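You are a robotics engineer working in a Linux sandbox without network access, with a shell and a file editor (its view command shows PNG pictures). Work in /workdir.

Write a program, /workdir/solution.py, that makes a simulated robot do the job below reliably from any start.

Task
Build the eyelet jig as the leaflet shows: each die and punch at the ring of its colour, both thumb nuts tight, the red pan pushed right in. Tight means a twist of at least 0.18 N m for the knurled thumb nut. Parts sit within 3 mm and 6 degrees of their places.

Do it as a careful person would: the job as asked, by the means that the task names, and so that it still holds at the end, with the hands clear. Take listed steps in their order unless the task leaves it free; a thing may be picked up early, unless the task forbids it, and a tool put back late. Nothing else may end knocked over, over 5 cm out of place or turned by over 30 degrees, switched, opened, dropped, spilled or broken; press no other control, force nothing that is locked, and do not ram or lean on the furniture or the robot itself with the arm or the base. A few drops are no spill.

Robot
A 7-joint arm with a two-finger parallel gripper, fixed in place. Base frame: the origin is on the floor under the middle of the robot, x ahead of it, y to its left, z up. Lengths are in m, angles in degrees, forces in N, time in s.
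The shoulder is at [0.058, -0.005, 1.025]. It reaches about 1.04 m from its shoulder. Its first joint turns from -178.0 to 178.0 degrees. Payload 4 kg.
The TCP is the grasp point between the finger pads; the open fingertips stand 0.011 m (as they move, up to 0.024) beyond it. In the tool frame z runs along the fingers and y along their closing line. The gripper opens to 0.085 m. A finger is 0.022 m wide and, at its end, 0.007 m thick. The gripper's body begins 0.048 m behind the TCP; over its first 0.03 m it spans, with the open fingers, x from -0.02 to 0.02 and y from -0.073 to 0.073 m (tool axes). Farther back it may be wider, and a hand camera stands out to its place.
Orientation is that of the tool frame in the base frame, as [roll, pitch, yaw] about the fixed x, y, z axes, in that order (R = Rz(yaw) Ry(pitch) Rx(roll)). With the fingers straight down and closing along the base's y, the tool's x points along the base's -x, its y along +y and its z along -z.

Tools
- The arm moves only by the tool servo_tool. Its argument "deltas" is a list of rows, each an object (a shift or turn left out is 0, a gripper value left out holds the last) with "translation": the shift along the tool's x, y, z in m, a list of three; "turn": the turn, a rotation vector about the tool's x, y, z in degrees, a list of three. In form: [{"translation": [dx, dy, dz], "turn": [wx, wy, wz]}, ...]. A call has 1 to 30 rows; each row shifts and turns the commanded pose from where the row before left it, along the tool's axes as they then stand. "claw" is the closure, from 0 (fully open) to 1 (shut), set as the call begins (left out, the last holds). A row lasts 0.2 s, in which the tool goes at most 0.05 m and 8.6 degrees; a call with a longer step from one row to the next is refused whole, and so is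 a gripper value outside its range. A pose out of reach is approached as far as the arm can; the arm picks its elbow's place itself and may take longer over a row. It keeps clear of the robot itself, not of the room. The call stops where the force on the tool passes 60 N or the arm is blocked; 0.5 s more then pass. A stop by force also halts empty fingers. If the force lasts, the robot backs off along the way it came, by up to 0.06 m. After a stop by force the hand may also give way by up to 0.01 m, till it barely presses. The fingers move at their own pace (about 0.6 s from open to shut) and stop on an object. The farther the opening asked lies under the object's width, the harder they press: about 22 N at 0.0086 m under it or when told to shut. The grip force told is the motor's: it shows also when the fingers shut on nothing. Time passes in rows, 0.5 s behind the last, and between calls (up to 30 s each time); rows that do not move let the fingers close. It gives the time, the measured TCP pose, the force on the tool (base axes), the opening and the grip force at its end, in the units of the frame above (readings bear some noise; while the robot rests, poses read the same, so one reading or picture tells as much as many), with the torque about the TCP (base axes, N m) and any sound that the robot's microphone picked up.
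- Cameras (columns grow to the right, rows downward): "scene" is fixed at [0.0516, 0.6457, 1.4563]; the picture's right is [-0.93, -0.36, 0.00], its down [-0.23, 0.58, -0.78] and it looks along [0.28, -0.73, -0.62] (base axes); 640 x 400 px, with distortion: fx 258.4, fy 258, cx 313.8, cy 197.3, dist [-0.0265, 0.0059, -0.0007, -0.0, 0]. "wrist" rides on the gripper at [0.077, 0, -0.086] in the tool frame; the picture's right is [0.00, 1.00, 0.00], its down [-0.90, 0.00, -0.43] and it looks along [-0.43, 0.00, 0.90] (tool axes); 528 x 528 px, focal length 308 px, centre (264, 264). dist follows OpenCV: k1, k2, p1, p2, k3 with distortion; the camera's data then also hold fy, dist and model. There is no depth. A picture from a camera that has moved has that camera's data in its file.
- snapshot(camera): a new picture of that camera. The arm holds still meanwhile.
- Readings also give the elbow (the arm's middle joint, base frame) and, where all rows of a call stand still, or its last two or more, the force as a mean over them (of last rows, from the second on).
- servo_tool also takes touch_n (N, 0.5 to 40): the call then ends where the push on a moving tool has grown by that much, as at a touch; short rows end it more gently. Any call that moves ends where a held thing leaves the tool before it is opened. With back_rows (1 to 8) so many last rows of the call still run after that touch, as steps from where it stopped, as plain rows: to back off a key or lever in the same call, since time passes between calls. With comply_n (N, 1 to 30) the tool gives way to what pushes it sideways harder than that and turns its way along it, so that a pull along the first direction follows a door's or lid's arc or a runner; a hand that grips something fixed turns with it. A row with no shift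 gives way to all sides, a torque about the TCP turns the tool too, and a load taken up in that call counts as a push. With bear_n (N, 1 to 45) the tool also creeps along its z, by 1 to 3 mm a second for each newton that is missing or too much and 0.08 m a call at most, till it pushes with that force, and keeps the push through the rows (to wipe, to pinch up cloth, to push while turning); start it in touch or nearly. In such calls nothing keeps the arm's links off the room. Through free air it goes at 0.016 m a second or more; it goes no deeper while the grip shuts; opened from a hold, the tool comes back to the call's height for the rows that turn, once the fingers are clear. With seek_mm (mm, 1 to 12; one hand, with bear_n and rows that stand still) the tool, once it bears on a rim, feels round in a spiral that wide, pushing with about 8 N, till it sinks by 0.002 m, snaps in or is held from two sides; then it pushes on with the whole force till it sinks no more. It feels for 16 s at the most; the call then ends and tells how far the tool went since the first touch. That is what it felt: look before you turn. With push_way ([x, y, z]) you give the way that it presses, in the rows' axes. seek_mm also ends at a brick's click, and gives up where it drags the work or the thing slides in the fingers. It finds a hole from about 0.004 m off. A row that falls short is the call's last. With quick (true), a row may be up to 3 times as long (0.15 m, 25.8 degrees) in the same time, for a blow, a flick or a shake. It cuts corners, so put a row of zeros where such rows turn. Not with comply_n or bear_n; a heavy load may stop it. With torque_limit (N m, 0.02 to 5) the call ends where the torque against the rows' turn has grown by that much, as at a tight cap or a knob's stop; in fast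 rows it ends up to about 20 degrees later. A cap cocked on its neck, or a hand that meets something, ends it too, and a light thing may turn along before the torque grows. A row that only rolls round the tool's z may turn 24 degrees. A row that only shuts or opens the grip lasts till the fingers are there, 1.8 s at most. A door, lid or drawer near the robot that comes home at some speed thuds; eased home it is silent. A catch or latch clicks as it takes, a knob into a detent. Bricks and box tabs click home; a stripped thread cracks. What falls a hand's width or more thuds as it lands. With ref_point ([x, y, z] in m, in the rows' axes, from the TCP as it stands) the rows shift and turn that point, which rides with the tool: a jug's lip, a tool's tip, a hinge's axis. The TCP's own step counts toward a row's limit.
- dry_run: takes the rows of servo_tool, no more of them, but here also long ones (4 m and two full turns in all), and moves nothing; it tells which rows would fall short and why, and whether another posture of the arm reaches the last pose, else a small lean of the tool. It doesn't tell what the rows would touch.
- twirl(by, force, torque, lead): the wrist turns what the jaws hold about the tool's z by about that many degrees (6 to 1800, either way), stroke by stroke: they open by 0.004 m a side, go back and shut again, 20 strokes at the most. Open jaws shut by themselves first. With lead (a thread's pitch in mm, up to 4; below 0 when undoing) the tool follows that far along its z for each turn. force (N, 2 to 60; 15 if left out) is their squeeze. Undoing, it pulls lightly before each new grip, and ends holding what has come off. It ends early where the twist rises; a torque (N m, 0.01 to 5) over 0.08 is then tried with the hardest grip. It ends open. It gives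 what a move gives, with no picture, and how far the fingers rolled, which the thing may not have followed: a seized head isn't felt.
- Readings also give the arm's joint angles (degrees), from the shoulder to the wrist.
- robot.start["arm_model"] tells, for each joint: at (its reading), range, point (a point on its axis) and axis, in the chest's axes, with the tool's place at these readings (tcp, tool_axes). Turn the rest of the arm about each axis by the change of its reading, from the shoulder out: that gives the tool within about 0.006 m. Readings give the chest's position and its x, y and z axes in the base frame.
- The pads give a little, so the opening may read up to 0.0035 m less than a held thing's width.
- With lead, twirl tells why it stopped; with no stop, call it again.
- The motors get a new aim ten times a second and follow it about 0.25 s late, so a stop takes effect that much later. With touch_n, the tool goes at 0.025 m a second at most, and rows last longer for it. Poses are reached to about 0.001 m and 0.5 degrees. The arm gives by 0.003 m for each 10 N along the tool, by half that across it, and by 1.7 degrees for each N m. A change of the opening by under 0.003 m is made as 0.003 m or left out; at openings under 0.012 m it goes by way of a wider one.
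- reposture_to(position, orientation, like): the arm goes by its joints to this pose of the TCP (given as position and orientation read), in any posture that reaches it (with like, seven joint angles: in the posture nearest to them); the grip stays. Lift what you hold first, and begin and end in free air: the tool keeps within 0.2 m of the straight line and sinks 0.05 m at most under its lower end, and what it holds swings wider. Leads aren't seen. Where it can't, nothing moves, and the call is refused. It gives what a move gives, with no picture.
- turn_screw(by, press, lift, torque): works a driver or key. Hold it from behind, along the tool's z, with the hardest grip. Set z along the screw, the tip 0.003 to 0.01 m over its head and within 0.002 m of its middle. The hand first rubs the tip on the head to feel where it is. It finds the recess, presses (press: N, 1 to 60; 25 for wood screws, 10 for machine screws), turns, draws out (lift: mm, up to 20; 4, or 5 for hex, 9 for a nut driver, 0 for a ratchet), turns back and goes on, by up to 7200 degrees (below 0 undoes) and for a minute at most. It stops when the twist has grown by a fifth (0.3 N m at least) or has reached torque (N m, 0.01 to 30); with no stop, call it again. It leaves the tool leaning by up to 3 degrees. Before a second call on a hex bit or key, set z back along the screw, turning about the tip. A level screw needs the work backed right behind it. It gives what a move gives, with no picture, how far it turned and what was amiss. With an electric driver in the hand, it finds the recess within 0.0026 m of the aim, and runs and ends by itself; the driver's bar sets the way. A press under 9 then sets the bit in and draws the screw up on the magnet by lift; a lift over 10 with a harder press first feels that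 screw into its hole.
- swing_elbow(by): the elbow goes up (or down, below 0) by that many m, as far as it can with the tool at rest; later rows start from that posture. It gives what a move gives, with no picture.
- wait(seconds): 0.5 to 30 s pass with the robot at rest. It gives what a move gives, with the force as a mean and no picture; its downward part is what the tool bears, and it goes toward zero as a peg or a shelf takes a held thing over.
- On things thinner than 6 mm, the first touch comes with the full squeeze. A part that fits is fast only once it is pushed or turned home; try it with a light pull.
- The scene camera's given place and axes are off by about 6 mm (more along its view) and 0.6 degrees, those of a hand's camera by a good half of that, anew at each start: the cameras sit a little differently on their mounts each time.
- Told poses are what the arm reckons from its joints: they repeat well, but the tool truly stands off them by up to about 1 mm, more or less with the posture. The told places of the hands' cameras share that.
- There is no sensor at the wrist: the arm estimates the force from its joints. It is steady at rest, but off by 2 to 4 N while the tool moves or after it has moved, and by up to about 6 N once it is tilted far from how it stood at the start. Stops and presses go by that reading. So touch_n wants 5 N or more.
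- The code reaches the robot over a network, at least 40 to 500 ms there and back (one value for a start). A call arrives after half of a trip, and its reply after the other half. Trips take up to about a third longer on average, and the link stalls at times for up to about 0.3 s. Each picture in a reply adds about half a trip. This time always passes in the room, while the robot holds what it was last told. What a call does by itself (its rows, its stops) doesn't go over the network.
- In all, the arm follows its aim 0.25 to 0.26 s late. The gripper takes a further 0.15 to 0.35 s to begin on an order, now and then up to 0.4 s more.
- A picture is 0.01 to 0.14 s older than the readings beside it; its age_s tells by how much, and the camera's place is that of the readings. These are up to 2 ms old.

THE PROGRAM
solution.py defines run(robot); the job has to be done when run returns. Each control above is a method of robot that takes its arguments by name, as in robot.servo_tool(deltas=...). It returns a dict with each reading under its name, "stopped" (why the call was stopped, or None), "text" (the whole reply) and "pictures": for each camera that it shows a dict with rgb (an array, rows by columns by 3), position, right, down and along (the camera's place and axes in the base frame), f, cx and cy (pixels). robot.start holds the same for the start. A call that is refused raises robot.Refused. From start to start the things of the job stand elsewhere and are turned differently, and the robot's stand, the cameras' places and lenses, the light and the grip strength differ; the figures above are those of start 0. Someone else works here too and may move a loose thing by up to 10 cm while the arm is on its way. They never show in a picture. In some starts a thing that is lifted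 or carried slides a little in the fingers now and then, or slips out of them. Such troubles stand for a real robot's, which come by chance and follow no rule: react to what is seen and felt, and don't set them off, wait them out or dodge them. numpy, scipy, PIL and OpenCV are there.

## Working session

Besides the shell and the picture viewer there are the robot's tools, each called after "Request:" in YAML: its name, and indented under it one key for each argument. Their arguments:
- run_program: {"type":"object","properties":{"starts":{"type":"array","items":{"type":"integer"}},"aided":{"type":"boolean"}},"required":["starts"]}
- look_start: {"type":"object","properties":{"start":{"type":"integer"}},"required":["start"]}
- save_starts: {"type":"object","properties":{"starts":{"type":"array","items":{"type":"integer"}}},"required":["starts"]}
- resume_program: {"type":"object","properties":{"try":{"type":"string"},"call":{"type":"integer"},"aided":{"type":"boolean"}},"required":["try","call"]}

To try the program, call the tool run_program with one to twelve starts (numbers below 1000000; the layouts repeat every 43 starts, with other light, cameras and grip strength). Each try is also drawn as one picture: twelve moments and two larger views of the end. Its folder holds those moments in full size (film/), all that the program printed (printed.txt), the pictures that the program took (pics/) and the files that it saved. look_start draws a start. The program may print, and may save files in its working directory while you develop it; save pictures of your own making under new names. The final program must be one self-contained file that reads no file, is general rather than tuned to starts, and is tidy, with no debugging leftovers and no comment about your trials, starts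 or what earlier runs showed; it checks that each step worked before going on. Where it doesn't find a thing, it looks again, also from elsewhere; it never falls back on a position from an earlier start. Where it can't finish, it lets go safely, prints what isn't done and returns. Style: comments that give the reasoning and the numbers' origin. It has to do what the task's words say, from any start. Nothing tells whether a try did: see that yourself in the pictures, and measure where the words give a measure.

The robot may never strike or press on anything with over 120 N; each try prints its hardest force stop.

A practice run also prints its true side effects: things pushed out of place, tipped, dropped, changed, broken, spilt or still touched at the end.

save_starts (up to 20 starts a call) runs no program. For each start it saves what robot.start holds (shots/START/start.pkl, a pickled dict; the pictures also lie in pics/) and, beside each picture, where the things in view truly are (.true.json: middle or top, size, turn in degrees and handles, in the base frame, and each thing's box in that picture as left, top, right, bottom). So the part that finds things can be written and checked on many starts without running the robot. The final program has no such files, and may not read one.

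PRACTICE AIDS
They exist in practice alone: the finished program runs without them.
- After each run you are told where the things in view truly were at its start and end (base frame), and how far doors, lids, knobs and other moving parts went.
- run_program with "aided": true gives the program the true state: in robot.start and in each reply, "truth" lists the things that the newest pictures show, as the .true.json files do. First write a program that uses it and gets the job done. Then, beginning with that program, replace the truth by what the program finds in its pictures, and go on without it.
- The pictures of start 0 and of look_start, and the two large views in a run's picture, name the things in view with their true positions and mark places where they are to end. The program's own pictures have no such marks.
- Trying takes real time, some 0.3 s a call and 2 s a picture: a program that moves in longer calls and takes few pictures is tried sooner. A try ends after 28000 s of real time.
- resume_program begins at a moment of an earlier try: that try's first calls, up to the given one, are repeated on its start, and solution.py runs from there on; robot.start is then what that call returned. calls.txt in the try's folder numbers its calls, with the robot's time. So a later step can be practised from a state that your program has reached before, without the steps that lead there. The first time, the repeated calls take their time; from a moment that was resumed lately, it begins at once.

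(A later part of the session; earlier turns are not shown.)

```bash
cd /workdir; cat src/f_plan.py; cat t25.py; cat /tmp/b.txt
```

```text
# ---------------------------------------------------------------------------
# Planning
# ---------------------------------------------------------------------------

# Where a part is held: the axis along which the fingers close, the width there, the ends of the
# line on which the pads may bear (mm), and a cost for all but the best place.
GRIPS = {
    "die": [(0, 21.6, (0, 0, 11), (0, 0, 20.7), 0), (2, 20.7, (0, -6, 10.3), (0, 6, 10.3), 6)],
    "punch": [(0, 19.6, (0, 0, 52.5), (0, 0, 62.5), 0), (0, 10.8, (0, 0, 20), (0, 0, 38), 6),
              (0, 10.8, (0, 0, 2), (0, 0, 20), 9), (2, 63.5, (0, -5, 31.7), (0, 5, 31.7), 6)],
    "spacer": [(0, 18.4, (0, 0, 8), (0, 0, 29.8), 0), (2, 29.8, (0, -9, 15), (0, 9, 15), 4)],
    "nut": [(0, 25.4, (0, 0, 5), (0, 0, 14), 0), (2, 14, (0, -8, 7), (0, 8, 7), 4)],
    "bridge": [(1, 28, (0, 0, 0), (0, 0, 16), 0), (2, 16, (0, -14, 8), (0, 14, 8), 0)],
    "pan": [(0, 11.4, (0, -49, 0), (0, -49, 14), 0), (0, 58, (0, 0, 0), (0, 0, 14.5), 3)],
    "base": [(1, 75, (x, 0, 22), (x, 0, BASE_TOP), abs(x) / 15) for x in (0, -30, 30)],
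}
# Beyond these tilts the camera or the wrist would be on the bench; only a punch is held higher.
TILTS = (0, 10, 20, 30, 40, 50, 60, -10, -20, -30, -38)
PLAY = 10 * MM  # how much wider than a part the fingers come and go
HOVER = 55 * MM  # how far back the hand stops for a last look
LIFT = 30 * MM  # clears the block's deepest hole and the pan's rim
CLEAR = 1.5 * MM  # the least gap to anything; poses are known to about 1 mm
AMPLE = 12 * MM  # the gap that is kept to the sides on the way, and that makes a grasp free of cost
HEADROOM = 15 * MM  # the gap that is kept below; the arm cuts corners by up to half of it


class Room:
    """The things and the fixtures that the hand and its load have to keep clear of."""

    def __init__(self, things, fixtures, bench_z, daring=0.0):
        self.fixtures, self.bench_z, self.daring = fixtures, bench_z, daring
        self.skins = [thing.skin for thing in things]
        self.middles = np.array([thing.middle for thing in things]).reshape(-1, 3)
        self.reach = np.array([thing.shape.radius for thing in things]) + AMPLE

    def gaps(self, body):
        """The body's distance from the bench, and from each obstacle that may be near."""
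        skin, near = body.skin, np.flatnonzero(body.distance(self.middles) < self.reach)
        # Fixtures are known less well than parts.
        gaps = [fixture.distance(skin).min() - 2 * MM for fixture in self.fixtures]
        gaps += [body.distance(self.skins[i]).min() for i in near]
        return np.r_[skin[:, 2].min() - self.bench_z, np.array(gaps) + self.daring]

    def roofs(self, part):
        """The skins of the things that hang over the part."""
        top = part.skin[:, 2].max()
        return [skin for skin in self.skins if skin[:, 2].min() > top and in_the_way(part, skin)]

    def crowding(self, bodies):
        """0 if all the bodies have ample room, more the tighter it is, inf if one clashes."""
        worst = 0.0
        for body in bodies:
            gaps = self.gaps(body)
            if gaps.min() < CLEAR:
                return np.inf
            worst = max(worst, 4 * ((1 - gaps[1:] / AMPLE).clip(0) ** 2).sum())
        return worst


class Grasp:
    """A tool pose (p, R) on a part; `held` is the part in the tool's frame."""

    def __init__(self, part, p, R, width, cost):
        self.p, self.R, self.width, self.cost = p, R, width, cost
        self.held = part.at((part.p - p) @ R, R.T @ part.R)

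    def pose_for(self, goal):
        return pose_for(self.held, goal)


def carried(held, p, R):
    return held.at(p + R @ held.p, R @ held.R)


def pose_for(held, goal):
    """The tool pose that brings the held part to the goal."""
    R = goal.R @ held.R.T
    return goal.p - R @ held.p, R


def grasps(part, arm, bench_z, tilts=TILTS, step=15):
    """All reachable ways to take the part with a level closing line, cheapest first."""
    spins = [part]
    if part.kind not in LARGE:
        # A round part is given the spin that puts its x on the closing line.
        axis = part.R[:, 2]
        ways = range(0, 180, step) if abs(axis[2]) > 0.99 else [bearing(axis) + 90]
        sides = [np.cross(axis, level(way)) / norm(np.cross(axis, level(way))) for way in ways]
        spins = [part.at(part.p, np.c_[np.cross(side, axis), side, axis]) for side in sides]
        if part.kind == "spacer" and abs(axis[2]) < 0.99:
            # Its ends are alike, so it may be stood on either.
            spins += [moved(spun, np.r_[0, 0, 0, spun.R[:, 0] * np.pi]) for spun in spins]
    found = []
    for spun, (axis, width, *ends, extra) in itertools.product(spins, GRIPS[part.kind]):
        if abs(spun.R[2, axis]) > 0.35:
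            continue
        line, tip = spun.world(np.linspace(*ends, 21) * MM), fingertip(width * MM)
        for side, tilt in itertools.product((-90, 90), tilts):
            R = tool_frame(bearing(spun.R[:, axis]) + side, tilt)
            strain = arm.strain(line[10] - R[:, 2] * tip, R)
            if strain == np.inf:
                continue
            # The line's middle lies `inset` behind the fingertips and `aside` of the pads' middle.
            for inset, aside in itertools.product((14, 10, 7, 5, 3, 2), (0, -4, 4, -7, 7, -9, 9)):
                p = line[10] - R @ (aside * MM, 0, tip - inset * MM)
                x, _, z = ((line - p) @ R).T
                bearing_on = (np.abs(x) < PAD_HALF - CLEAR) & (z < tip - CLEAR)
                contact = bearing_on.mean() * norm(line[0] - line[-1]) / MM
                lowest = p[2] + R[2, 2] * tip - abs(R[2, 0]) * PAD_HALF
                if contact >= 4 and lowest > bench_z + CLEAR:
                    cost = (abs(tilt) / 8 + 2 * strain + max(9 - contact, 0) + abs(aside) / 3
                            + max(5 - inset, 0) / 2 + extra)
                    found.append(Grasp(spun, p, R, width * MM, cost))
    return sorted(found, key=lambda grasp: grasp.cost)


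class Goal:
    """A pose for a part, and the part's shifts from it on its way there."""

    def __init__(self, part, way, cost=0.0):
        self.part, self.way, self.cost = part, way, cost


def from_above(height):
    return [UP * height * share for share in (0, 0.3, 0.6, 1)]


def placing_cost(grasp, goal, arm, room):
    """What it costs to lower the part to the goal, open the fingers and draw them out."""
    p, R = grasp.pose_for(goal.part)
    strain = max(arm.strain(p + shift, R) for shift in (goal.way[0], goal.way[-1]))
    # The nearer the hand is to level, the less its camera sees of the place.
    lean = math.degrees(math.acos(np.clip(-R[2, 2], -1, 1)))
    if strain == np.inf or lean > 66:
        return np.inf
    opened = (hand(p + UP * rise, R, grasp.width + PLAY) for rise in (0, 0.015, 0.04))
    shut = (hand(p + shift, R, grasp.width) for shift in goal.way)
    return (2 * strain + (max(lean - 30, 0) / 15) ** 2 + arm.shyness(p, R)
            + room.crowding(itertools.chain(shut, opened)))


def taking_cost(grasp, arm, room, lift):
    """What it costs to come along the tool's axis with open fingers, shut them and lift. A part
    under the bridge is first drawn back the way the hand came."""
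    p, R, back = grasp.p, grasp.R, -grasp.R[:, 2] * HOVER
    roofs = room.roofs(carried(grasp.held, p, R)) if lift else []
    out = [back / 3, back * 2 / 3, back, back + UP * lift] if roofs else [UP * lift / 2, UP * lift]
    if np.inf in (arm.strain(p + out[-1], R), arm.strain(p + back, R)):
        return np.inf
    if hand(p, R, grasp.width + PLAY).shape.distance(grasp.held.skin).min() < CLEAR or any(
            carried(grasp.held, p + shift, R).distance(roof).min() < 0 for roof in roofs for shift in out):
        return np.inf
    opened = (hand(p + back * share, R, grasp.width + PLAY) for share in (0, 0.2, 0.5, 1))
    shut = (hand(p + shift, R, grasp.width) for shift in [0 * UP] + out)
    return arm.shyness(p, R) + room.crowding(itertools.chain(opened, shut))


def plan_transfer(part, goals, arm, room, floor, step=15):
    """The cheapest (grasp, goal) that takes the part to one of the goals, or None.
    The fingertips stay above the height `floor`."""
    best, least, plan, known = np.inf, 0.0, None, {}
    for grasp in grasps(part, arm, floor, step=step):
        # No grasp is likely to make the placing much cheaper than it has been so far.
        if grasp.cost + least + 0.3 >= best:
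            break
        # Grasps of a round part from different sides come to the same at the goal.
        held = tuple(np.round(np.r_[grasp.held.p / MM, grasp.held.R.ravel() * 20]))
        if known.get(held) == []:
            continue
        taking = grasp.cost + taking_cost(grasp, arm, room, LIFT)
        if taking + least >= best:
            continue
        if held not in known:
            known[held], poses = [], [grasp.pose_for(goal.part) for goal in goals]
            # Goals on the bench come by the hundred, best first; a few good ones are enough.
            for goal, pose in zip(goals, poses):
                if len(known[held]) < 24 and taking + goal.cost < best + 2:
                    cost = goal.cost + placing_cost(grasp, goal, arm, room)
                    known[held] += [(cost, arm.joints(*pose)[6], goal)] if cost < np.inf else []
        roll = arm.joints(grasp.p, grasp.R)[6]
        for cost, roll_there, goal in known[held]:
            total = taking + cost + abs(roll_there - roll) / 150
            if total < best:
                best, least, plan = total, min(cost, 3.0), (grasp, goal)
    # A part in a nook may be open to a narrow range of headings only.
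    return plan if plan or known or step == 5 else plan_transfer(part, goals, arm, room, floor, 5)


def plan_drawing(part, arm, room, floor):
    """A rough grasp on a fallen part and a level shift that gives the part more room, or None."""
    def freedom(shift):
        return min(room.gaps(part.at(part.p + shift))[1:].min(initial=AMPLE), 3 * AMPLE)

    if part.kind in LARGE or part.tilt < 10 and part.kind == "punch":
        return None
    now, options = freedom(UP * 2 * MM), []
    ways = [level(way) * 0.035 + UP * 2 * MM for way in range(0, 360, 15)]
    ways = [way for way in ways if freedom(way / 3) > min(now, CLEAR) - MM and freedom(way) > now + 8 * MM]
    ways.sort(key=freedom, reverse=True)
    for heading, tilt, aside in lattice(range(0, 360, 10), (0, 20, 40), (0, -5, 5, -9, 9)):
        R = tool_frame(heading, tilt)
        across = (part.skin - part.middle) @ R[:, 1]
        p = part.middle + R @ (aside * MM, (across.min() + across.max()) / 2, -fingertip(0))
        # The fingertips go below the part's middle, as far as the floor lets them.
        p = p + UP * (max(floor + 2.5 * MM + abs(R[2, 0]) * PAD_HALF, part.middle[2] - 6 * MM) - part.middle[2])
        options.append(Grasp(part, p, R, np.ptp(across), tilt / 8 + abs(aside) / 3))
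    options = [(grasp.cost + taking_cost(grasp, arm, room, 0), grasp) for grasp in options
               if ways and grasp.width + PLAY < OPEN]
    for cost, grasp in sorted(options, key=lambda option: option[0]):
        for way in ways if cost < np.inf else ():
            if arm.strain(grasp.p + way + UP * HOVER, grasp.R) < np.inf and room.crowding(
                    hand(grasp.p + way * share, grasp.R, grasp.width + PLAY) for share in (0.5, 1)) < np.inf:
                return grasp, way
    return None


class Relief:
    """The heights of all that stands in a room, each thing widened by the gap kept on the way."""

    CELL, SIZE = 4 * MM, 350

    def __init__(self, room, centre):
        self.corner = centre[:2] - self.CELL * self.SIZE / 2
        points = np.vstack(room.skins + [fixture.skin for fixture in room.fixtures])
        heights = np.full((self.SIZE, self.SIZE), room.bench_z, np.float32)
        np.maximum.at(heights, self.cells(points), points[:, 2])
        across = 2 * round(AMPLE / self.CELL) + 1
        self.heights = cv2.dilate(heights, cv2.getStructuringElement(cv2.MORPH_ELLIPSE, (across,) * 2))

    def cells(self, points):
        index = ((points[..., :2] - self.corner) / self.CELL).astype(int).clip(0, self.SIZE - 1)
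        return index[..., 0], index[..., 1]

    def lowest(self, track, bodies):
        """For each point of a track, the tool's least height with its body's points there."""
        return (self.heights[self.cells(track[:, None] + bodies)] - bodies[..., 2]).max(1)


def turnings(R0, R1):
    """Ways from one tool frame to another: the degrees, and the frame at a share. They go either
    way round, and then also by way of the upright hand, which keeps the wrist bent."""
    def split(frame):
        axis = np.cross(-UP, frame[:, 2])
        lean = axis / max(norm(axis), 1e-9) * math.acos(np.clip(-frame[2, 2], -1, 1))
        return lean, bearing((turned(-lean) @ frame)[:, 0])

    def frame(swing, span, share):
        lean = lean0 * max(1 - share / span, 0) + lean1 * max(1 - (1 - share) / span, 0)
        return turned(lean) @ tool_frame(heading0 + swing * share)

    (lean0, heading0), (lean1, heading1) = split(R0), split(R1)
    short = wrap(heading1 - heading0)
    return [(abs(swing) + math.degrees(leaning), functools.partial(frame, swing, span))
            for span, leaning in ((1, norm(lean1 - lean0)), (0.5, 2 * max(norm(lean0), norm(lean1))))
            for swing in (short, short - math.copysign(360, short))]


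def pace(points, turn, step):
    """How many rows it takes to each of the points, at `step` and 7 degrees a row at most."""
    rows = np.maximum(np.linalg.norm(np.diff(points, axis=0), axis=1) / step,
                      turn / 7 / (len(points) - 1))
    return np.r_[0, np.cumsum(rows)]


def paced(points, turn, frame, step):
    """A pose for each row along the points, with two slower rows at each end."""
    rows = pace(points, turn, step)
    if rows[-1] < 0.01:
        return []
    count = math.ceil(rows[-1]) + 2
    speeds = np.minimum(np.minimum(np.arange(count) + 1, count - np.arange(count)), 3)
    at = np.interp(np.cumsum(speeds) / speeds.sum() * rows[-1], rows, np.linspace(0, 1, len(rows)))
    shares = np.linspace(0, 1, len(points))
    return [(np.array([np.interp(share, shares, axis) for axis in points.T]), frame(share))
            for share in at]


def plan_route(arm, room, end, width, held=None, inland=None):
    """Poses from the arm's aim to the end pose: up, across and down; or None.

    The empty hand keeps above the punches' height if it can reach so, in case one was moved.
    A part is carried slowly, low and round things rather than over them, so that it stays on
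    the bench should it slip out. `inland` tells how far points are from the bench's edges.
    """
    (p0, R0), (p1, R1) = (arm.aim_p, arm.aim_R), end
    relief = Relief(room, (p0 + p1) / 2)
    body = np.vstack([hand(*end, width).shape.skin] + ([held.skin] if held else []))
    step, floors = (0.018, [0]) if held else (0.035, [0.085, 0.04, 0])
    # A long part can slide further down in the pads than a short one before it is out of them.
    headroom = HEADROOM + (np.ptp(carried(held, *end).skin[:, 2]) / 5 if held else 0)
    bends = lattice(*[spread(0.24, 0.08 if held else 0.24)] * 2, [0])
    for turn, frame in turnings(R0, R1):
        shares = np.linspace(0, 1, max(round(norm(p1 - p0) / 0.01) + 20, round(turn / 4)))
        bodies = body @ np.array([frame(share).T for share in shares])
        under = bodies[..., 2].min(1)
        # The path rises by 20 mm from one point to the next at most, and a point early.
        ramp = 0.02 * (np.abs(np.subtract.outer(*[np.arange(len(shares))] * 2)) - 1).clip(0)
        options = []
        for bend in bends:
            track = p0 + np.outer(shares, p1 - p0) + np.outer(2 * shares * (1 - shares), bend)
            lowest = relief.lowest(track, bodies) + headroom
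            for floor in floors:
                z = np.maximum(lowest + floor / 4, room.bench_z + headroom + floor - under)
                z = (z - ramp).max(1)
                path = np.c_[track[:, :2], z if held else np.maximum(z, track[:, 2])]
                whole = np.vstack([p0, path, p1])
                risk = 1 - 5 * floor
                if held:
                    fall = (whole[:, 2] + np.r_[under[0], under, under[-1]] - room.bench_z) / 0.02
                    risk = 1 + fall[1:] * (1 + (0.1 - inland(whole[1:])).clip(0) / 0.04)
                options.append((np.sum(risk * np.diff(pace(whole, turn, step))), path))
        for _, path in sorted(options, key=lambda option: option[0]):
            poses = (paced(np.array([p0, path[0]]), 0, lambda _: R0, step)
                     + paced(path, turn, frame, step)
                     + paced(np.array([path[-1], p1]), 0, lambda _: R1, step))
            if not poses or arm.can_follow(poses):
                return poses
    return None


def plan_of(shape):
    """Points that stand for the shape's plan, 8 mm apart."""
    return np.unique(np.round(shape / (8 * MM)) * (8 * MM, 8 * MM, 0), axis=0)


def rim_of(x0, x1, y0, y1, *_):
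    """Points round a box's plan (mm)."""
    corners = np.array([(x0, y0, 0), (x1, y0, 0), (x1, y1, 0), (x0, y1, 0)]) * MM
    return np.vstack([np.linspace(a, b, 2 + int(norm(b - a) / (8 * MM)))
                      for a, b in zip(corners, np.roll(corners, 1, axis=0))])


def distance_map(chart, points):
    """For each of the chart's cells, how far it is from the nearest of the points, seen from above."""
    index = np.round(chart.index(points)).astype(int).clip(0, len(chart.steps) - 1)
    empty = np.ones(chart.cells.shape[:2], bool)
    empty[index[:, 0], index[:, 1]] = False
    return ndimage.distance_transform_edt(empty) * chart.cell


def resting_goals(part, tilts, drop, ground, taken, arm):
    """Goals on free bench within easy reach, the roomiest and nearest first."""
    chart = ground.chart
    free = np.minimum(ground.inland, distance_map(chart, taken))
    spots = chart.cells[::6, ::6][free[::6, ::6] > 0.02]
    radius = np.linalg.norm((spots - arm.shoulder)[:, :2], axis=1)
    costs = (np.linalg.norm(spots - part.p, axis=1) / 0.15 + (radius - 0.62).clip(0) / 0.02
             + (0.42 - radius).clip(0) / 0.02)
    models = [at_rest(part.kind, part.colour, tilt) for tilt in tilts]
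    models = [model.at(rot(2, yaw) @ model.p, rot(2, yaw) @ model.R)
              for model in models for yaw in range(0, 360, 15)]
    room = np.array([chart.read(free, spots[:, None] + plan_of(model.skin)).min(1)
                     for model in models]).T
    # To stand a lying part up, the hand leans toward its head. It leans furthest sideways: toward
    # the robot the wrist gets straight, and away from it the elbow.
    outward = (spots - arm.shoulder) * (1, 1, 0) / radius[:, None]
    facing = 4 * np.abs(outward @ np.array([model.R[:, 2] for model in models]).T) * (part.kind not in LARGE)
    costs = np.where(room > 8 * MM, costs[:, None] + (0.05 - room).clip(0) / 0.01 + facing, np.inf)
    goals = []
    while len(goals) < 200 and costs.size and costs.min() < np.inf:
        spot = costs.min(1).argmin()
        goals += [Goal(model.at(model.p + spots[spot] + UP * drop), from_above(HEADROOM), cost)
                  for model, cost in zip(models, costs[spot]) if cost < np.inf]
        costs[np.linalg.norm(spots - spots[spot], axis=1) < 0.03] = np.inf
    return sorted(goals, key=lambda goal: goal.cost)


# The base's plan, and the lane in which the pan and the fingers start before its slot.
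FOOTPRINT = np.vstack([rim_of(*BASE_BODY), rim_of(*APRON)])
LANE = lattice(spread(30, 10), np.arange(-134, -60, 8), [0]) * MM
PAN_RUN = 68 * MM  # from the pan's home till its tray is 5 mm clear of the slot


def pan_goal(base):
    """The slot is 2.5 mm higher than the pan, so the pan runs in 1.2 mm above its floor."""
    pan = Thing("pan", base.world(np.array(PAN_HOME) * MM + UP * 1.2 * MM), base.R, "red")
    out = -base.R[:, 1] * PAN_RUN
    return Goal(pan, [0 * out, out / 2, out, out + UP * HEADROOM])


def sliding(base, site):
    """The base's poses on its way to the site, at most 8 mm and 3 degrees apart."""
    turn = wrap(site.yaw - base.yaw)
    count = max(1, math.ceil(norm(site.p - base.p) / (8 * MM)), math.ceil(abs(turn) / 3))
    return [base.at(base.p + (site.p - base.p) * i / count, rot(2, base.yaw + turn * i / count))
            for i in range(count + 1)]


def plan_slide(base, site, arm, room, aboard):
    """The grasp with which the base can be slid to the site, or None. The room `aboard` holds
    the parts that go with the base."""
    stops = sliding(base, site)
    stops = stops[::4] + stops[-1:]
    for grasp in grasps(base, arm, room.bench_z, [0]):
        poses = [grasp.pose_for(stop) for stop in stops]
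        hovers = [(p + UP * HOVER, R) for p, R in (poses[0], poses[-1])]
        if all(arm.strain(*pose) < np.inf for pose in poses + hovers):
            rolls = [arm.joints(*pose)[6] for pose in poses]
            if (np.abs(np.diff(rolls)).max() < 90
                    and aboard.crowding(hand(*poses[0], width) for width in (OPEN, grasp.width)) < np.inf
                    and room.crowding(hand(*pose, OPEN) for pose in poses + hovers) < np.inf):
                return grasp
    return None


def in_the_way(part, points):
    """Whether a part on the bench is within 6 mm of any of these points, seen from above."""
    near = points[np.linalg.norm((points - part.middle)[:, :2], axis=1) < part.shape.radius + 6 * MM]
    return len(near) > 0 and KDTree(near[:, :2]).query(part.skin[:, :2])[0].min() < 6 * MM


def plan_site(base, with_pan, fixed, shunned, loose, ground, arm, room, aboard):
    """Where to build: the base's pose, the points it sweeps on its way there, and the pan's lane.

    The studs must be in reach of the upright hand, and the pan needs its lane. The base stays
    if it can, else it goes the shortest way that disturbs the fewest loose parts. It has to draw
    back from the `shunned` ones among the fixed things. `room` holds the fixed things only.
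    """
    chart, solid = ground.chart, ground.room
    for thing in fixed:
        solid = np.minimum(solid, distance_map(chart, thing.skin))
    for wall in room.fixtures[:-1]:
        gaps = wall.distance(chart.cells[::2, ::2].reshape(-1, 3) + UP * 5 * MM)
        solid = np.minimum(solid, cv2.resize(gaps.reshape(chart.cells[::2, ::2].shape[:2]),
                                             solid.shape))
    lane = LANE if with_pan else LANE[:0]
    clutter = [distance_map(chart, part.skin) for part in loose]
    nooks = [distance_map(chart, part.skin) for part in shunned]
    shifts = lattice(spread(0.14, 0.01), spread(0.1, 0.02), [0]) @ chart.R.T
    options = []
    for turn in spread(180, 10)[1:]:
        R = rot(2, base.yaw + turn)
        points = (base.p + shifts)[:, None] + np.vstack([FOOTPRINT, lane]) @ R.T
        studs = (base.p + shifts - arm.shoulder)[:, None] + np.outer((-1, 1), R[:, 0]) * STUD_X * MM
        radius = np.linalg.norm(studs[..., :2], axis=2).max(1)
        gap = np.minimum(chart.read(solid, points).min(1),
                         chart.read(ground.inland, points[:, :len(FOOTPRINT)]).min(1))
        stays = (turn == 0) & ~shifts.any(1)
        # The arm is straight at 0.72 m. A new site has more to spare, as sliding is not exact.
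        good = np.where(stays, (gap > 0) & (radius < 0.695), (gap > 8 * MM) & (radius < 0.685))
        cost = (np.linalg.norm(shifts, axis=1) / 0.03 + abs(turn) / 30 + 20
                + (radius - 0.65).clip(0) / 0.015 + (0.025 - gap).clip(0) / 0.008) * ~stays
        for near in nooks:
            # The hand's body stands out by 75 mm.
            apart = chart.read(near, points[:, :len(FOOTPRINT)]).min(1)
            good &= apart > chart.read(near, base.world(FOOTPRINT)).min() + 0.03
            cost += (0.075 - apart).clip(0) / 0.01
        options += [(cost[i], base.at(base.p + shifts[i], R)) for i in np.flatnonzero(good)]
    best, plan = np.inf, None
    start_gap = min(chart.read(solid, base.world(FOOTPRINT)).min() - MM, 4 * MM)
    for cost, site in sorted(options, key=lambda option: option[0]):
        if cost >= best:
            break
        swept = np.vstack([stop.world(FOOTPRINT) for stop in sliding(base, site)])
        if chart.read(solid, swept).min() < start_gap:
            continue
        swept = swept if cost else swept[:0]
        needed = np.vstack([swept, site.world(lane)])
        total = cost + 1.5 * sum(chart.read(near, needed).min(initial=9) < 6 * MM for near in clutter)
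        if total >= best or (cost and not plan_slide(base, site, arm, room, aboard)):
            continue
        if with_pan:
            goal, there = pan_goal(site), Room(fixed + [site], room.fixtures, room.bench_z)
            total += min((grasp.cost + placing_cost(grasp, goal, arm, there) for grasp in grasps(
                goal.part, arm, room.bench_z + APRON_TOP * MM, [0])[:4]), default=np.inf) / 2
        if total < best:
            best, plan = total, (site, swept, site.world(lane))
    return plan
# regression: every logged look_round / survey, all kinds wanted; misses and phantoms against the truth
from t22 import *
def sets(D):
    out=[];cur=[]
    for l in open(D+'/log.txt'):
        w=l.split()
        if len(w)<2: continue
        if w[1] in('look_round','survey'): cur=[]
        elif w[1]=='look': cur.append(int(w[2]))
        elif w[1]=='take_stock' and cur: out.append(list(cur))
    return out
for s in sys.argv[1:]:
    D=rundir(s); M=meta(D); last=None
    for ns in sets(D):
        if len(ns)<3: continue
        V=[view_of(D,n,M) for n in ns]; j=known_at(D,ns[0]); T={}
        for v in V:
            for t in v.truth or []:
                if t['name'] in KINDS: T[(t['name'],tuple(np.round(t['centre'],2)))]=t
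        key=sorted(T)
        if key==last: continue
        last=key; TT=[from_truth(t) for t in T.values()]
        B=[t for t in TT if t.kind=='base']
        if B: j.base=j.base.at(np.r_[B[0].p[:2],j.base.p[2]],B[0].R) if norm((B[0].p-j.base.p)[:2])>.004 else j.base
        for st in j.seats: st.short=0.0 if any(t.kind==st.kind and norm(t.middle-st.part(j.base).middle)<.009 for t in TT) or st.done else None
        loose=[t for t in TT if t.kind!='base' and not any(t.kind==x.kind and norm(t.middle-x.middle)<.009 for x in j.seated())]
        local=len(V)<5; c=np.mean([v.tool_p+v.tool_R[:,2]*.2 for v in V],0) if local else j.base.p.copy(); c[2]=j.base.p[2]; reach=.17 if local else .43
        blocks=[t for t in j.loose if t.kind=='block']; j.loose=[]; wanted=j.missing(); t0=time.time()
        F=find_parts(V,c,reach,wanted,j.things()+blocks+j.walls[1:],j.ground); msg=[]
        for f in F:
            m=[t for t in loose if (t.kind,t.colour)==(f.kind,f.colour) and norm(t.middle-f.middle)<.008]
            tl=lambda t: min(t.tilt,180-t.tilt) if t.kind in('spacer','bridge') else t.tilt
            if not m or abs(tl(m[0])-tl(f))>12: msg.append(f"{'WRONG t%.0f'%m[0].tilt if m else 'PHANTOM'} {f} {np.round(f.middle*1000)} t{f.tilt:.0f} a{agreement(f,showing(f,V),j.things()+blocks)[0]:.2f} n{len(showing(f,V))}")
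        for t in loose:
            if t.kind!='block' and norm((t.middle-c)[:2])<reach-.09 and len(showing(t,V))>2 and not any(t.kind==f.kind and norm(t.middle-f.middle)<.008 for f in F): msg.append(f"MISS {t} {np.round(t.middle*1000)} t{t.tilt:.0f}")
        print(s,ns[0],len(ns),len(F),f'{time.time()-t0:.0f}s',*msg,flush=True)
165 21 4 4 35s
165 35 4 3 32s
165 49 4 4 34s
166 31 4 5 29s
166 49 4 2 22s
166 61 4 1 30s
166 65 10 3 12s
166 79 4 2 7s
167 30 4 6 28s PHANTOM bridge [531. 473. 755.] t88 a0.50 n4 PHANTOM black punch [603. 208. 806.] t48 a0.64 n2 PHANTOM nut [692. 243. 757.] t90 a0.57 n1
167 42 4 2 16s PHANTOM nut [614. 198. 783.] t0 a0.41 n1
167 50 4 2 26s PHANTOM bridge [395. 286. 755.] t93 a0.53 n4
167 60 4 6 16s PHANTOM nut [618.  45. 760.] t3 a0.54 n3
167 77 4 2 14s
167 95 4 2 2s
167 102 4 2 22s
168 30 4 3 39s
168 36 4 5 34s PHANTOM spacer [715.  87. 783.] t89 a0.46 n3
168 48 4 7 28s PHANTOM bridge [612. 370. 756.] t98 a0.51 n4 PHANTOM brass punch [698. 143. 811.] t56 a0.74 n2 PHANTOM black punch [769. 233. 784.] t0 a0.51 n3 PHANTOM spacer [711.  89. 786.] t88 a0.46 n1 PHANTOM nut [780. 226. 769.] t91 a0.36 n3
168 70 4 3 24s
168 92 4 2 1s
169 27 4 4 26s
169 39 4 3 19s
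169 47 4 3 31s PHANTOM bridge [447. 133. 757.] t96 a0.46 n3
```

```bash
cd /workdir; pkill -f t25.py; cp -r src bak/src_f; cat ed.py t22.py t8.py t10.py x_debug.py x_drop.py build.sh
```

```text
def sub(path, a, b):
    path = '/workdir/' + (path if '/' in path or path.startswith('x_') else 'src/' + path)
    s = open(path).read()
    assert s.count(a) == 1, (path, s.count(a), a[:60])
    open(path, 'w').write(s.replace(a, b))
def between(path, a, b, new):
    """replace from the start of a up to (not including) b"""
    path = '/workdir/' + (path if '/' in path or path.startswith('x_') else 'src/' + path)
    s = open(path).read()
    assert s.count(a) == 1, (path, s.count(a), a[:60])
    i = s.index(a); j = s.index(b, i + len(a)) if b else len(s)
    open(path, 'w').write(s[:i] + new + s[j:])
# t22.py start n0 n1 kind colour : find_parts on logged views, with what the job knew
from t14 import *
def known_at(D,n):
    S_=[s for s in states(D)]; L=open(D+'/log.txt').read().split('\n'); last=None
    for l in L:
        w=l.split()
        if len(w)>2 and w[1]=='STEP': last=int(w[2])
        if len(w)>2 and w[1]=='look' and int(w[2])>=n: break
    return restore(D,last)
if __name__=='__main__':
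  for a in sys.argv[1:]:
    s,n0,n1,kind,col=a.split('/'); D=rundir(s); M=meta(D); V=[view_of(D,n,M) for n in range(int(n0),int(n1)+1)]; j=known_at(D,int(n0))
    T={tuple(t['centre']):t for v in V for t in v.truth if KINDS.get(t['name'])==(kind,col)}; print(a,[(t['centre'],t['tilt']) for t in T.values()])
    known=[t for t in j.things() if (t.kind,t.colour)!=(kind,col) or not any(t is p for p in j.loose)]+j.walls[1:]
    c=np.mean([v.tool_p+v.tool_R[:,2]*.2 for v in V],0); c[2]=j.base.p[2]; t=time.time()
    F=find_parts(V,c if len(V)<5 else j.base.p,.17 if len(V)<5 else .43,[(kind,col)]*(2 if col=='steel' and len(V)>4 and kind!='bridge' else 1),known,j.ground)
    for f in F: print('   ',f,np.round(f.middle*1000),f'tilt {f.tilt:.0f} a{agreement(f,showing(f,V),known)[0]:.2f}')
    print(f'    {time.time()-t:.0f}s')
from dev import *
import time,sys
KIT=[('pan','red'),('block','wood'),('bridge','steel'),('die','brass'),('die','black'),('punch','brass'),('punch','black'),('spacer','steel'),('nut','steel'),('spacer','steel'),('nut','steel')]
for D in dataset()[int(sys.argv[1]):int(sys.argv[2])]:
    V,th,z,T=scene(D); b=[t for t in th if t.kind=='base'][0]; t0=time.time()
    b=refine(b,showing(b,V)); L,back=find_leaflets(V,b,bearing(b.p-[.058,0,0]))
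    F=find_parts(V,b.p,.38,KIT,[b]+L); line=D[9:]+f' {len(F)} back {back:.1f}'
    lt=[t for t in T if t['name']=='eyelet jig leaflet']
    if lt:
        lt=lt[0]; l=min(L[1:],key=lambda l:norm(l.middle-lt['centre'])); n=level(lt['yaw']+90); c=np.array(lt['centre'])-n*.0825
        e=l.world([[0,l.shape.boxes[0,1,0],0],[0,l.shape.boxes[0,1,1],0]]); line+=f' leaf {((e-c)@rot(2,lt["yaw"]+90))[:,:2].ravel()*1000-[0,-210,0,210]}'
    for c in F:
        near=min(th,key=lambda t:norm(t.middle-c.middle)); d=c.middle-near.middle
        ok=str(near)==str(c) and norm(d)<.004 and abs(near.tilt-c.tilt)<10
        a=agreement(c,showing(c,V),F+[b]+L)[0]
        line+=f" {c.kind[:3]}{a*100:.0f}"+('' if ok else f' !!{near} {d*1000} {c.tilt:.0f} {near.tilt:.0f}!!')
    G=Ground(V,b.p,back,[b]+F+L[1:]); print(line,round(time.time()-t0))
    im=np.zeros(G.room.shape+(3,),'u1')+90; im[G.inland>0]=(70,130,70); im[G.room<0]=(0,0,160); C=G.chart.cells
    for t in [b]+F+L: 
        for h in (.005,.02): im[t.distance(C.reshape(-1,3)+UP*h).reshape(C.shape[:2])<0]=255 if t in L else (255,200,0)
    pickle.dump(dict(im=im[::-1,::-1][100:400,15:-15].copy(),things=[b]+F,L=L,back=back),open(D+'/found.pk','wb'))
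from dev import *
import time
for D in dataset():
    V,th,z,T=scene(D,'C0'); b=[t for t in th if t.kind=='base'][0]; m=np.zeros(6)
    for f in sorted(glob.glob(D+'/W?.pkl')):
        v=load(f,m); t0=time.time(); s=spot_base(v)
        if s is None: print(f,None); continue
        L,back=find_leaflets([v],s,bearing(s.p-[.058,0,0])); F=pickle.load(open(D+'/found.pk','rb'))
        print(f[9:],(s.p-b.p)*1000,round(wrap(s.yaw-b.yaw),1),agreement(s,[v]),round(back-F['back'],1),[(l.p-F['L'][0].p)@level(back)*1000//1 for l in L],round(time.time()-t0,1))


# ---- debugging only ----
import pickle, builtins, time, traceback
np.set_printoptions(precision=1, suppress=True, linewidth=200)
_L = open('log.txt', 'w'); _J = []; _N = [0]; _D = [0]; _META = []
def log(*a):
    t = _J[0].arm.reply['time_s'] if _J else 0
    builtins.print(f"{t:6.1f} " + '  ' * _D[0], *a, file=_L, flush=True)
def print(*a):
    log('PRINT', *a); builtins.print(*a)
def _s(x):
    if isinstance(x, Thing): return f"<{x} {x.p*1000} y{x.yaw:.0f} t{x.tilt:.0f}>"
    if isinstance(x, Seat): return f"[{x.colour} {x.kind} {x.place[0]*1000:.0f}]"
    if isinstance(x, Grasp): return f"G(h{bearing(x.R[:,0]):.0f} t{np.degrees(np.arcsin(x.R[2,0])):.0f} held{x.held.p*1000})"
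    if isinstance(x, Goal): return 'Goal' + _s(x.part)
    if isinstance(x, (bool, float, int, str, np.bool_)) or x is None: return str(x)
    return '.'
def _wrap(cls, name, after=None):
    f = getattr(cls, name)
    def g(self, *a, **k):
        if not _J: _J.append(self)
        log(name, *map(_s, a)); _D[0] += 1
        try:
            r = f(self, *a, **k)
            if after: log('->', after(self, r, *a))
            return r
        finally: _D[0] -= 1
    setattr(cls, name, g)
for n in 'find_base calibrate look_round pick put_down put_aside clear_round slide fit_in fasten recover set_down line_up let_go'.split(): _wrap(Job, n)
_wrap(Job, 'fit_mount', lambda s, r, *a: f"{_s(s.base)} {s.arm.mount[:3]*1000} {np.degrees(s.arm.mount[3:])}")
_wrap(Job, 'feel_height', lambda s, r: _s(s.base))
_wrap(Job, 'take_stock', lambda s, r, *a: ' '.join(map(_s, s.things())) + f" missing {s.missing()}")
_wrap(Job, 'take', lambda s, r, *a: f"w{s.width*1000:.1f} f{s.arm.reply['grip_force']} held{s.held.p*1000}")
_wrap(Job, 'drive', lambda s, r, seat: f"{r} rel{s.base.local(carried(s.held,s.arm.p,s.arm.R).p)*1000-seat.place*1000}")
_wrap(Job, 'inspect')
_wrap(Job, 'screw_down', lambda s, r, seat: f"{r} {seat.short*1000:.1f}")
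_wrap(Job, 'confirm', lambda s, r: r)
_wrap(Job, 'survey', lambda s, r, *a: _s(s.seats[1]))
_measure = Seat.measure
def measure(self, base, views, others, shorts=None):
    r = _measure(self, base, views, others, shorts); part = self.part(base, r or 0)
    log('measure', _s(self), None if r is None else round(r * 1000, 1), f"a{agreement(part, views, others)[0]:.2f} p{paint_share(part, views, others, PAINT[self.colour]):.2f}")
    return r
Seat.measure = measure
def _fwrap(name, show):
    f = globals()[name]
    def g(*a, **k):
        r = f(*a, **k)
        if sys._getframe(1).f_code.co_name in ('seize', 'check_base', 'check_hold', 'put_down', 'locate_base'):
            log(name, show(r, *a))
            if name in ('fit', 'fit_held'): _META.append(dict(fn=sys._getframe(1).f_code.co_name, n=_N[0], before=_plain(a[0]), after=_plain(r[1]), score=r[0], others=[_plain(o) for o in a[2]]))
        return r
    globals()[name] = g
import sys
def _plain(t): return (t.kind, t.p, t.R, t.colour)
def _diff(r, t, *a):
    R = _J[0].arm.R
    return f"{t} {r[0]:.2f} d{(r[1].p-t.p)@R*1000} turn{np.degrees(turn_of(r[1].R@t.R.T)@R)}"
_fwrap('fit', _diff); _fwrap('fit_held', _diff)
_look = Arm.look
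def look(self):
    o = self.robot.snapshot(camera="wrist"); pic = o["pictures"]["wrist"]; _N[0] += 1
    cv2.imwrite(f'v{_N[0]:03d}.png', pic['rgb'][:, :, ::-1])
    _META.append(dict(fn='look', n=_N[0], pic={k: v for k, v in pic.items() if k != 'rgb'}, p=self.p, R=self.R, width=self.width, mount=self.mount.copy(), truth=o.get('truth')))
    pickle.dump(_META, open('meta.pk', 'wb'))
    if _J[0].ground: log('look', _N[0])
    return View(pic, self.p, self.R, self.width, self.mount)
Arm.look = look
_read = Arm.read; _C = [0]
def read(self, o):
    r = _read(self, o); _C[0] += 1
    extra = [l for l in o['text'].split('\n') if l.split(':')[0] not in ('time_s','position','orientation','ft_force','torque','grip_width','grip_force','joint angles','elbow','chest position','chest axes','stops so far','mean force') and not l.startswith('joints allow') and l.strip()]
    if _J and (extra or o['stopped']) and sys._getframe(1).f_code.co_name != 'raise_elbow': log('  !', self.p*1000, 'F', o['ft_force'], [e[:90] for e in extra])
    if _J: builtins.print(f"{o['time_s']:.1f} #{_C[0]+_N[0]-1}", sys._getframe(1).f_code.co_name, self.p*1000, 'F', o['ft_force'], 'T', o['torque'], 'w', o['grip_width'], 'q', o['joint angles'], o['stopped'] or '', file=_K, flush=True)
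    return r
_K = open('moves.txt', 'w'); Arm.read = read
_step = Job.step
def step(self):
    n = _C[0] + _N[0] - 1; g = self.ground; v = g.chart.views, g.chart.flags, g.chart.layers; rb = self.arm.robot
    g.chart.views = g.chart.flags = g.chart.layers = self.arm.robot = None; rep = self.arm.reply; self.arm.reply = {k: x for k, x in rep.items() if k != 'pictures'}
    if not os.path.exists('ground.pk'): pickle.dump(g.__dict__ | dict(chart=g.chart.__dict__), open('ground.pk', 'wb'))
    pickle.dump(dict(arm=self.arm.__dict__, base=_plain(self.base), loose=[_plain(t) for t in self.loose], back=self.back, walls=[(w.kind, w.p, w.R, w.shape.boxes[0]) for w in self.walls], seats=[s.__dict__ for s in self.seats]), open(f'state{n}.pk', 'wb'))
    g.chart.views, g.chart.flags, g.chart.layers = v; self.arm.robot = rb; self.arm.reply = rep
    log('STEP', n); _step(self)
Job.step = step
def restore(robot, D, n):
    d = pickle.load(open(f'{D}/state{n}.pk', 'rb')); a = Arm.__new__(Arm); a.__dict__.update(d['arm']); a.robot = robot; j = Job(a)
    j.base = Thing(*d['base']); j.loose = [Thing(*t) for t in d['loose']]; j.back = d['back']; j.walls = [slab(*w) for w in d['walls']]
    for s, x in zip(j.seats, d['seats']): s.__dict__.update(x)
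    g = pickle.load(open(f'{D}/ground.pk', 'rb')); j.ground = Ground.__new__(Ground); c = Chart.__new__(Chart); c.__dict__.update(g['chart']); j.ground.__dict__.update(g, chart=c); j.ground.skin = c.cells[j.ground.room < 0] + UP * 0.03
    _J.append(j); return j
import os
_run = run
def run(robot):
    t = time.process_time()
    try: _run(robot)
    except Exception: log(traceback.format_exc()); raise
    finally:
        pickle.dump(_META, open('meta.pk', 'wb')); builtins.print('cpu', round(time.process_time() - t), 't', _J[0].arm.reply['time_s'], 'looks', _N[0], 'done', sum(s.done for s in _J[0].seats))


# ---- practice only: let parts fall on purpose late in the carry ----
_rng = []; _dropped = set()
_line_up = Job.line_up
def line_up(self, goal, on_base):
    if not _rng: _rng.append(np.random.default_rng(int(abs(self.arm.robot.start['pictures']['wrist']['rgb'].sum()) + SALT)))
    key = tuple(np.round(self.base.local(goal.part.p) / 0.01)) + (self.held.kind,)
    if on_base and key not in _dropped:
        _dropped.add(key)
        if _rng[0].random() < CHANCE[self.held.kind]:
            p, R = pose_for(self.held, goal.part); self.spot = goal.part.middle
            v = self.vantages(p + goal.way[-1], R)[0]
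            route = plan_route(self.arm, self.room(self.things()), (p + goal.way[-1] + v, R), self.arm.width, self.held, self.ground.from_edges)
            i = _rng[0].integers(0, min(len(route), 24))
            self.travel(route[:i])
            log('DROP', _s(self.in_hand[0]), 'rel', self.base.local(self.in_hand[0].p) * 1000); builtins.print('drop', self.held)
            self.arm.follow(route[i:i + 4], claw=float(1 - (self.width + 0.008) / OPEN)); self.arm.read(self.arm.robot.wait(seconds=0.5))
            raise Setback('on purpose')
    return _line_up(self, goal, on_base)
Job.line_up = line_up
SALT = 0
CHANCE = dict(pan=.3, die=.4, spacer=.35, bridge=.4, nut=.35, punch=.5)
_print = print
def print(*a):
    if 'on purpose' not in str(a[0]): _print(*a)
#!/bin/bash
cd /workdir; cat src/[a-z]_*.py > sol.py; cp sol.py solution.py
if [ -n "$1" ]; then cat "$1" >> solution.py; fi
```

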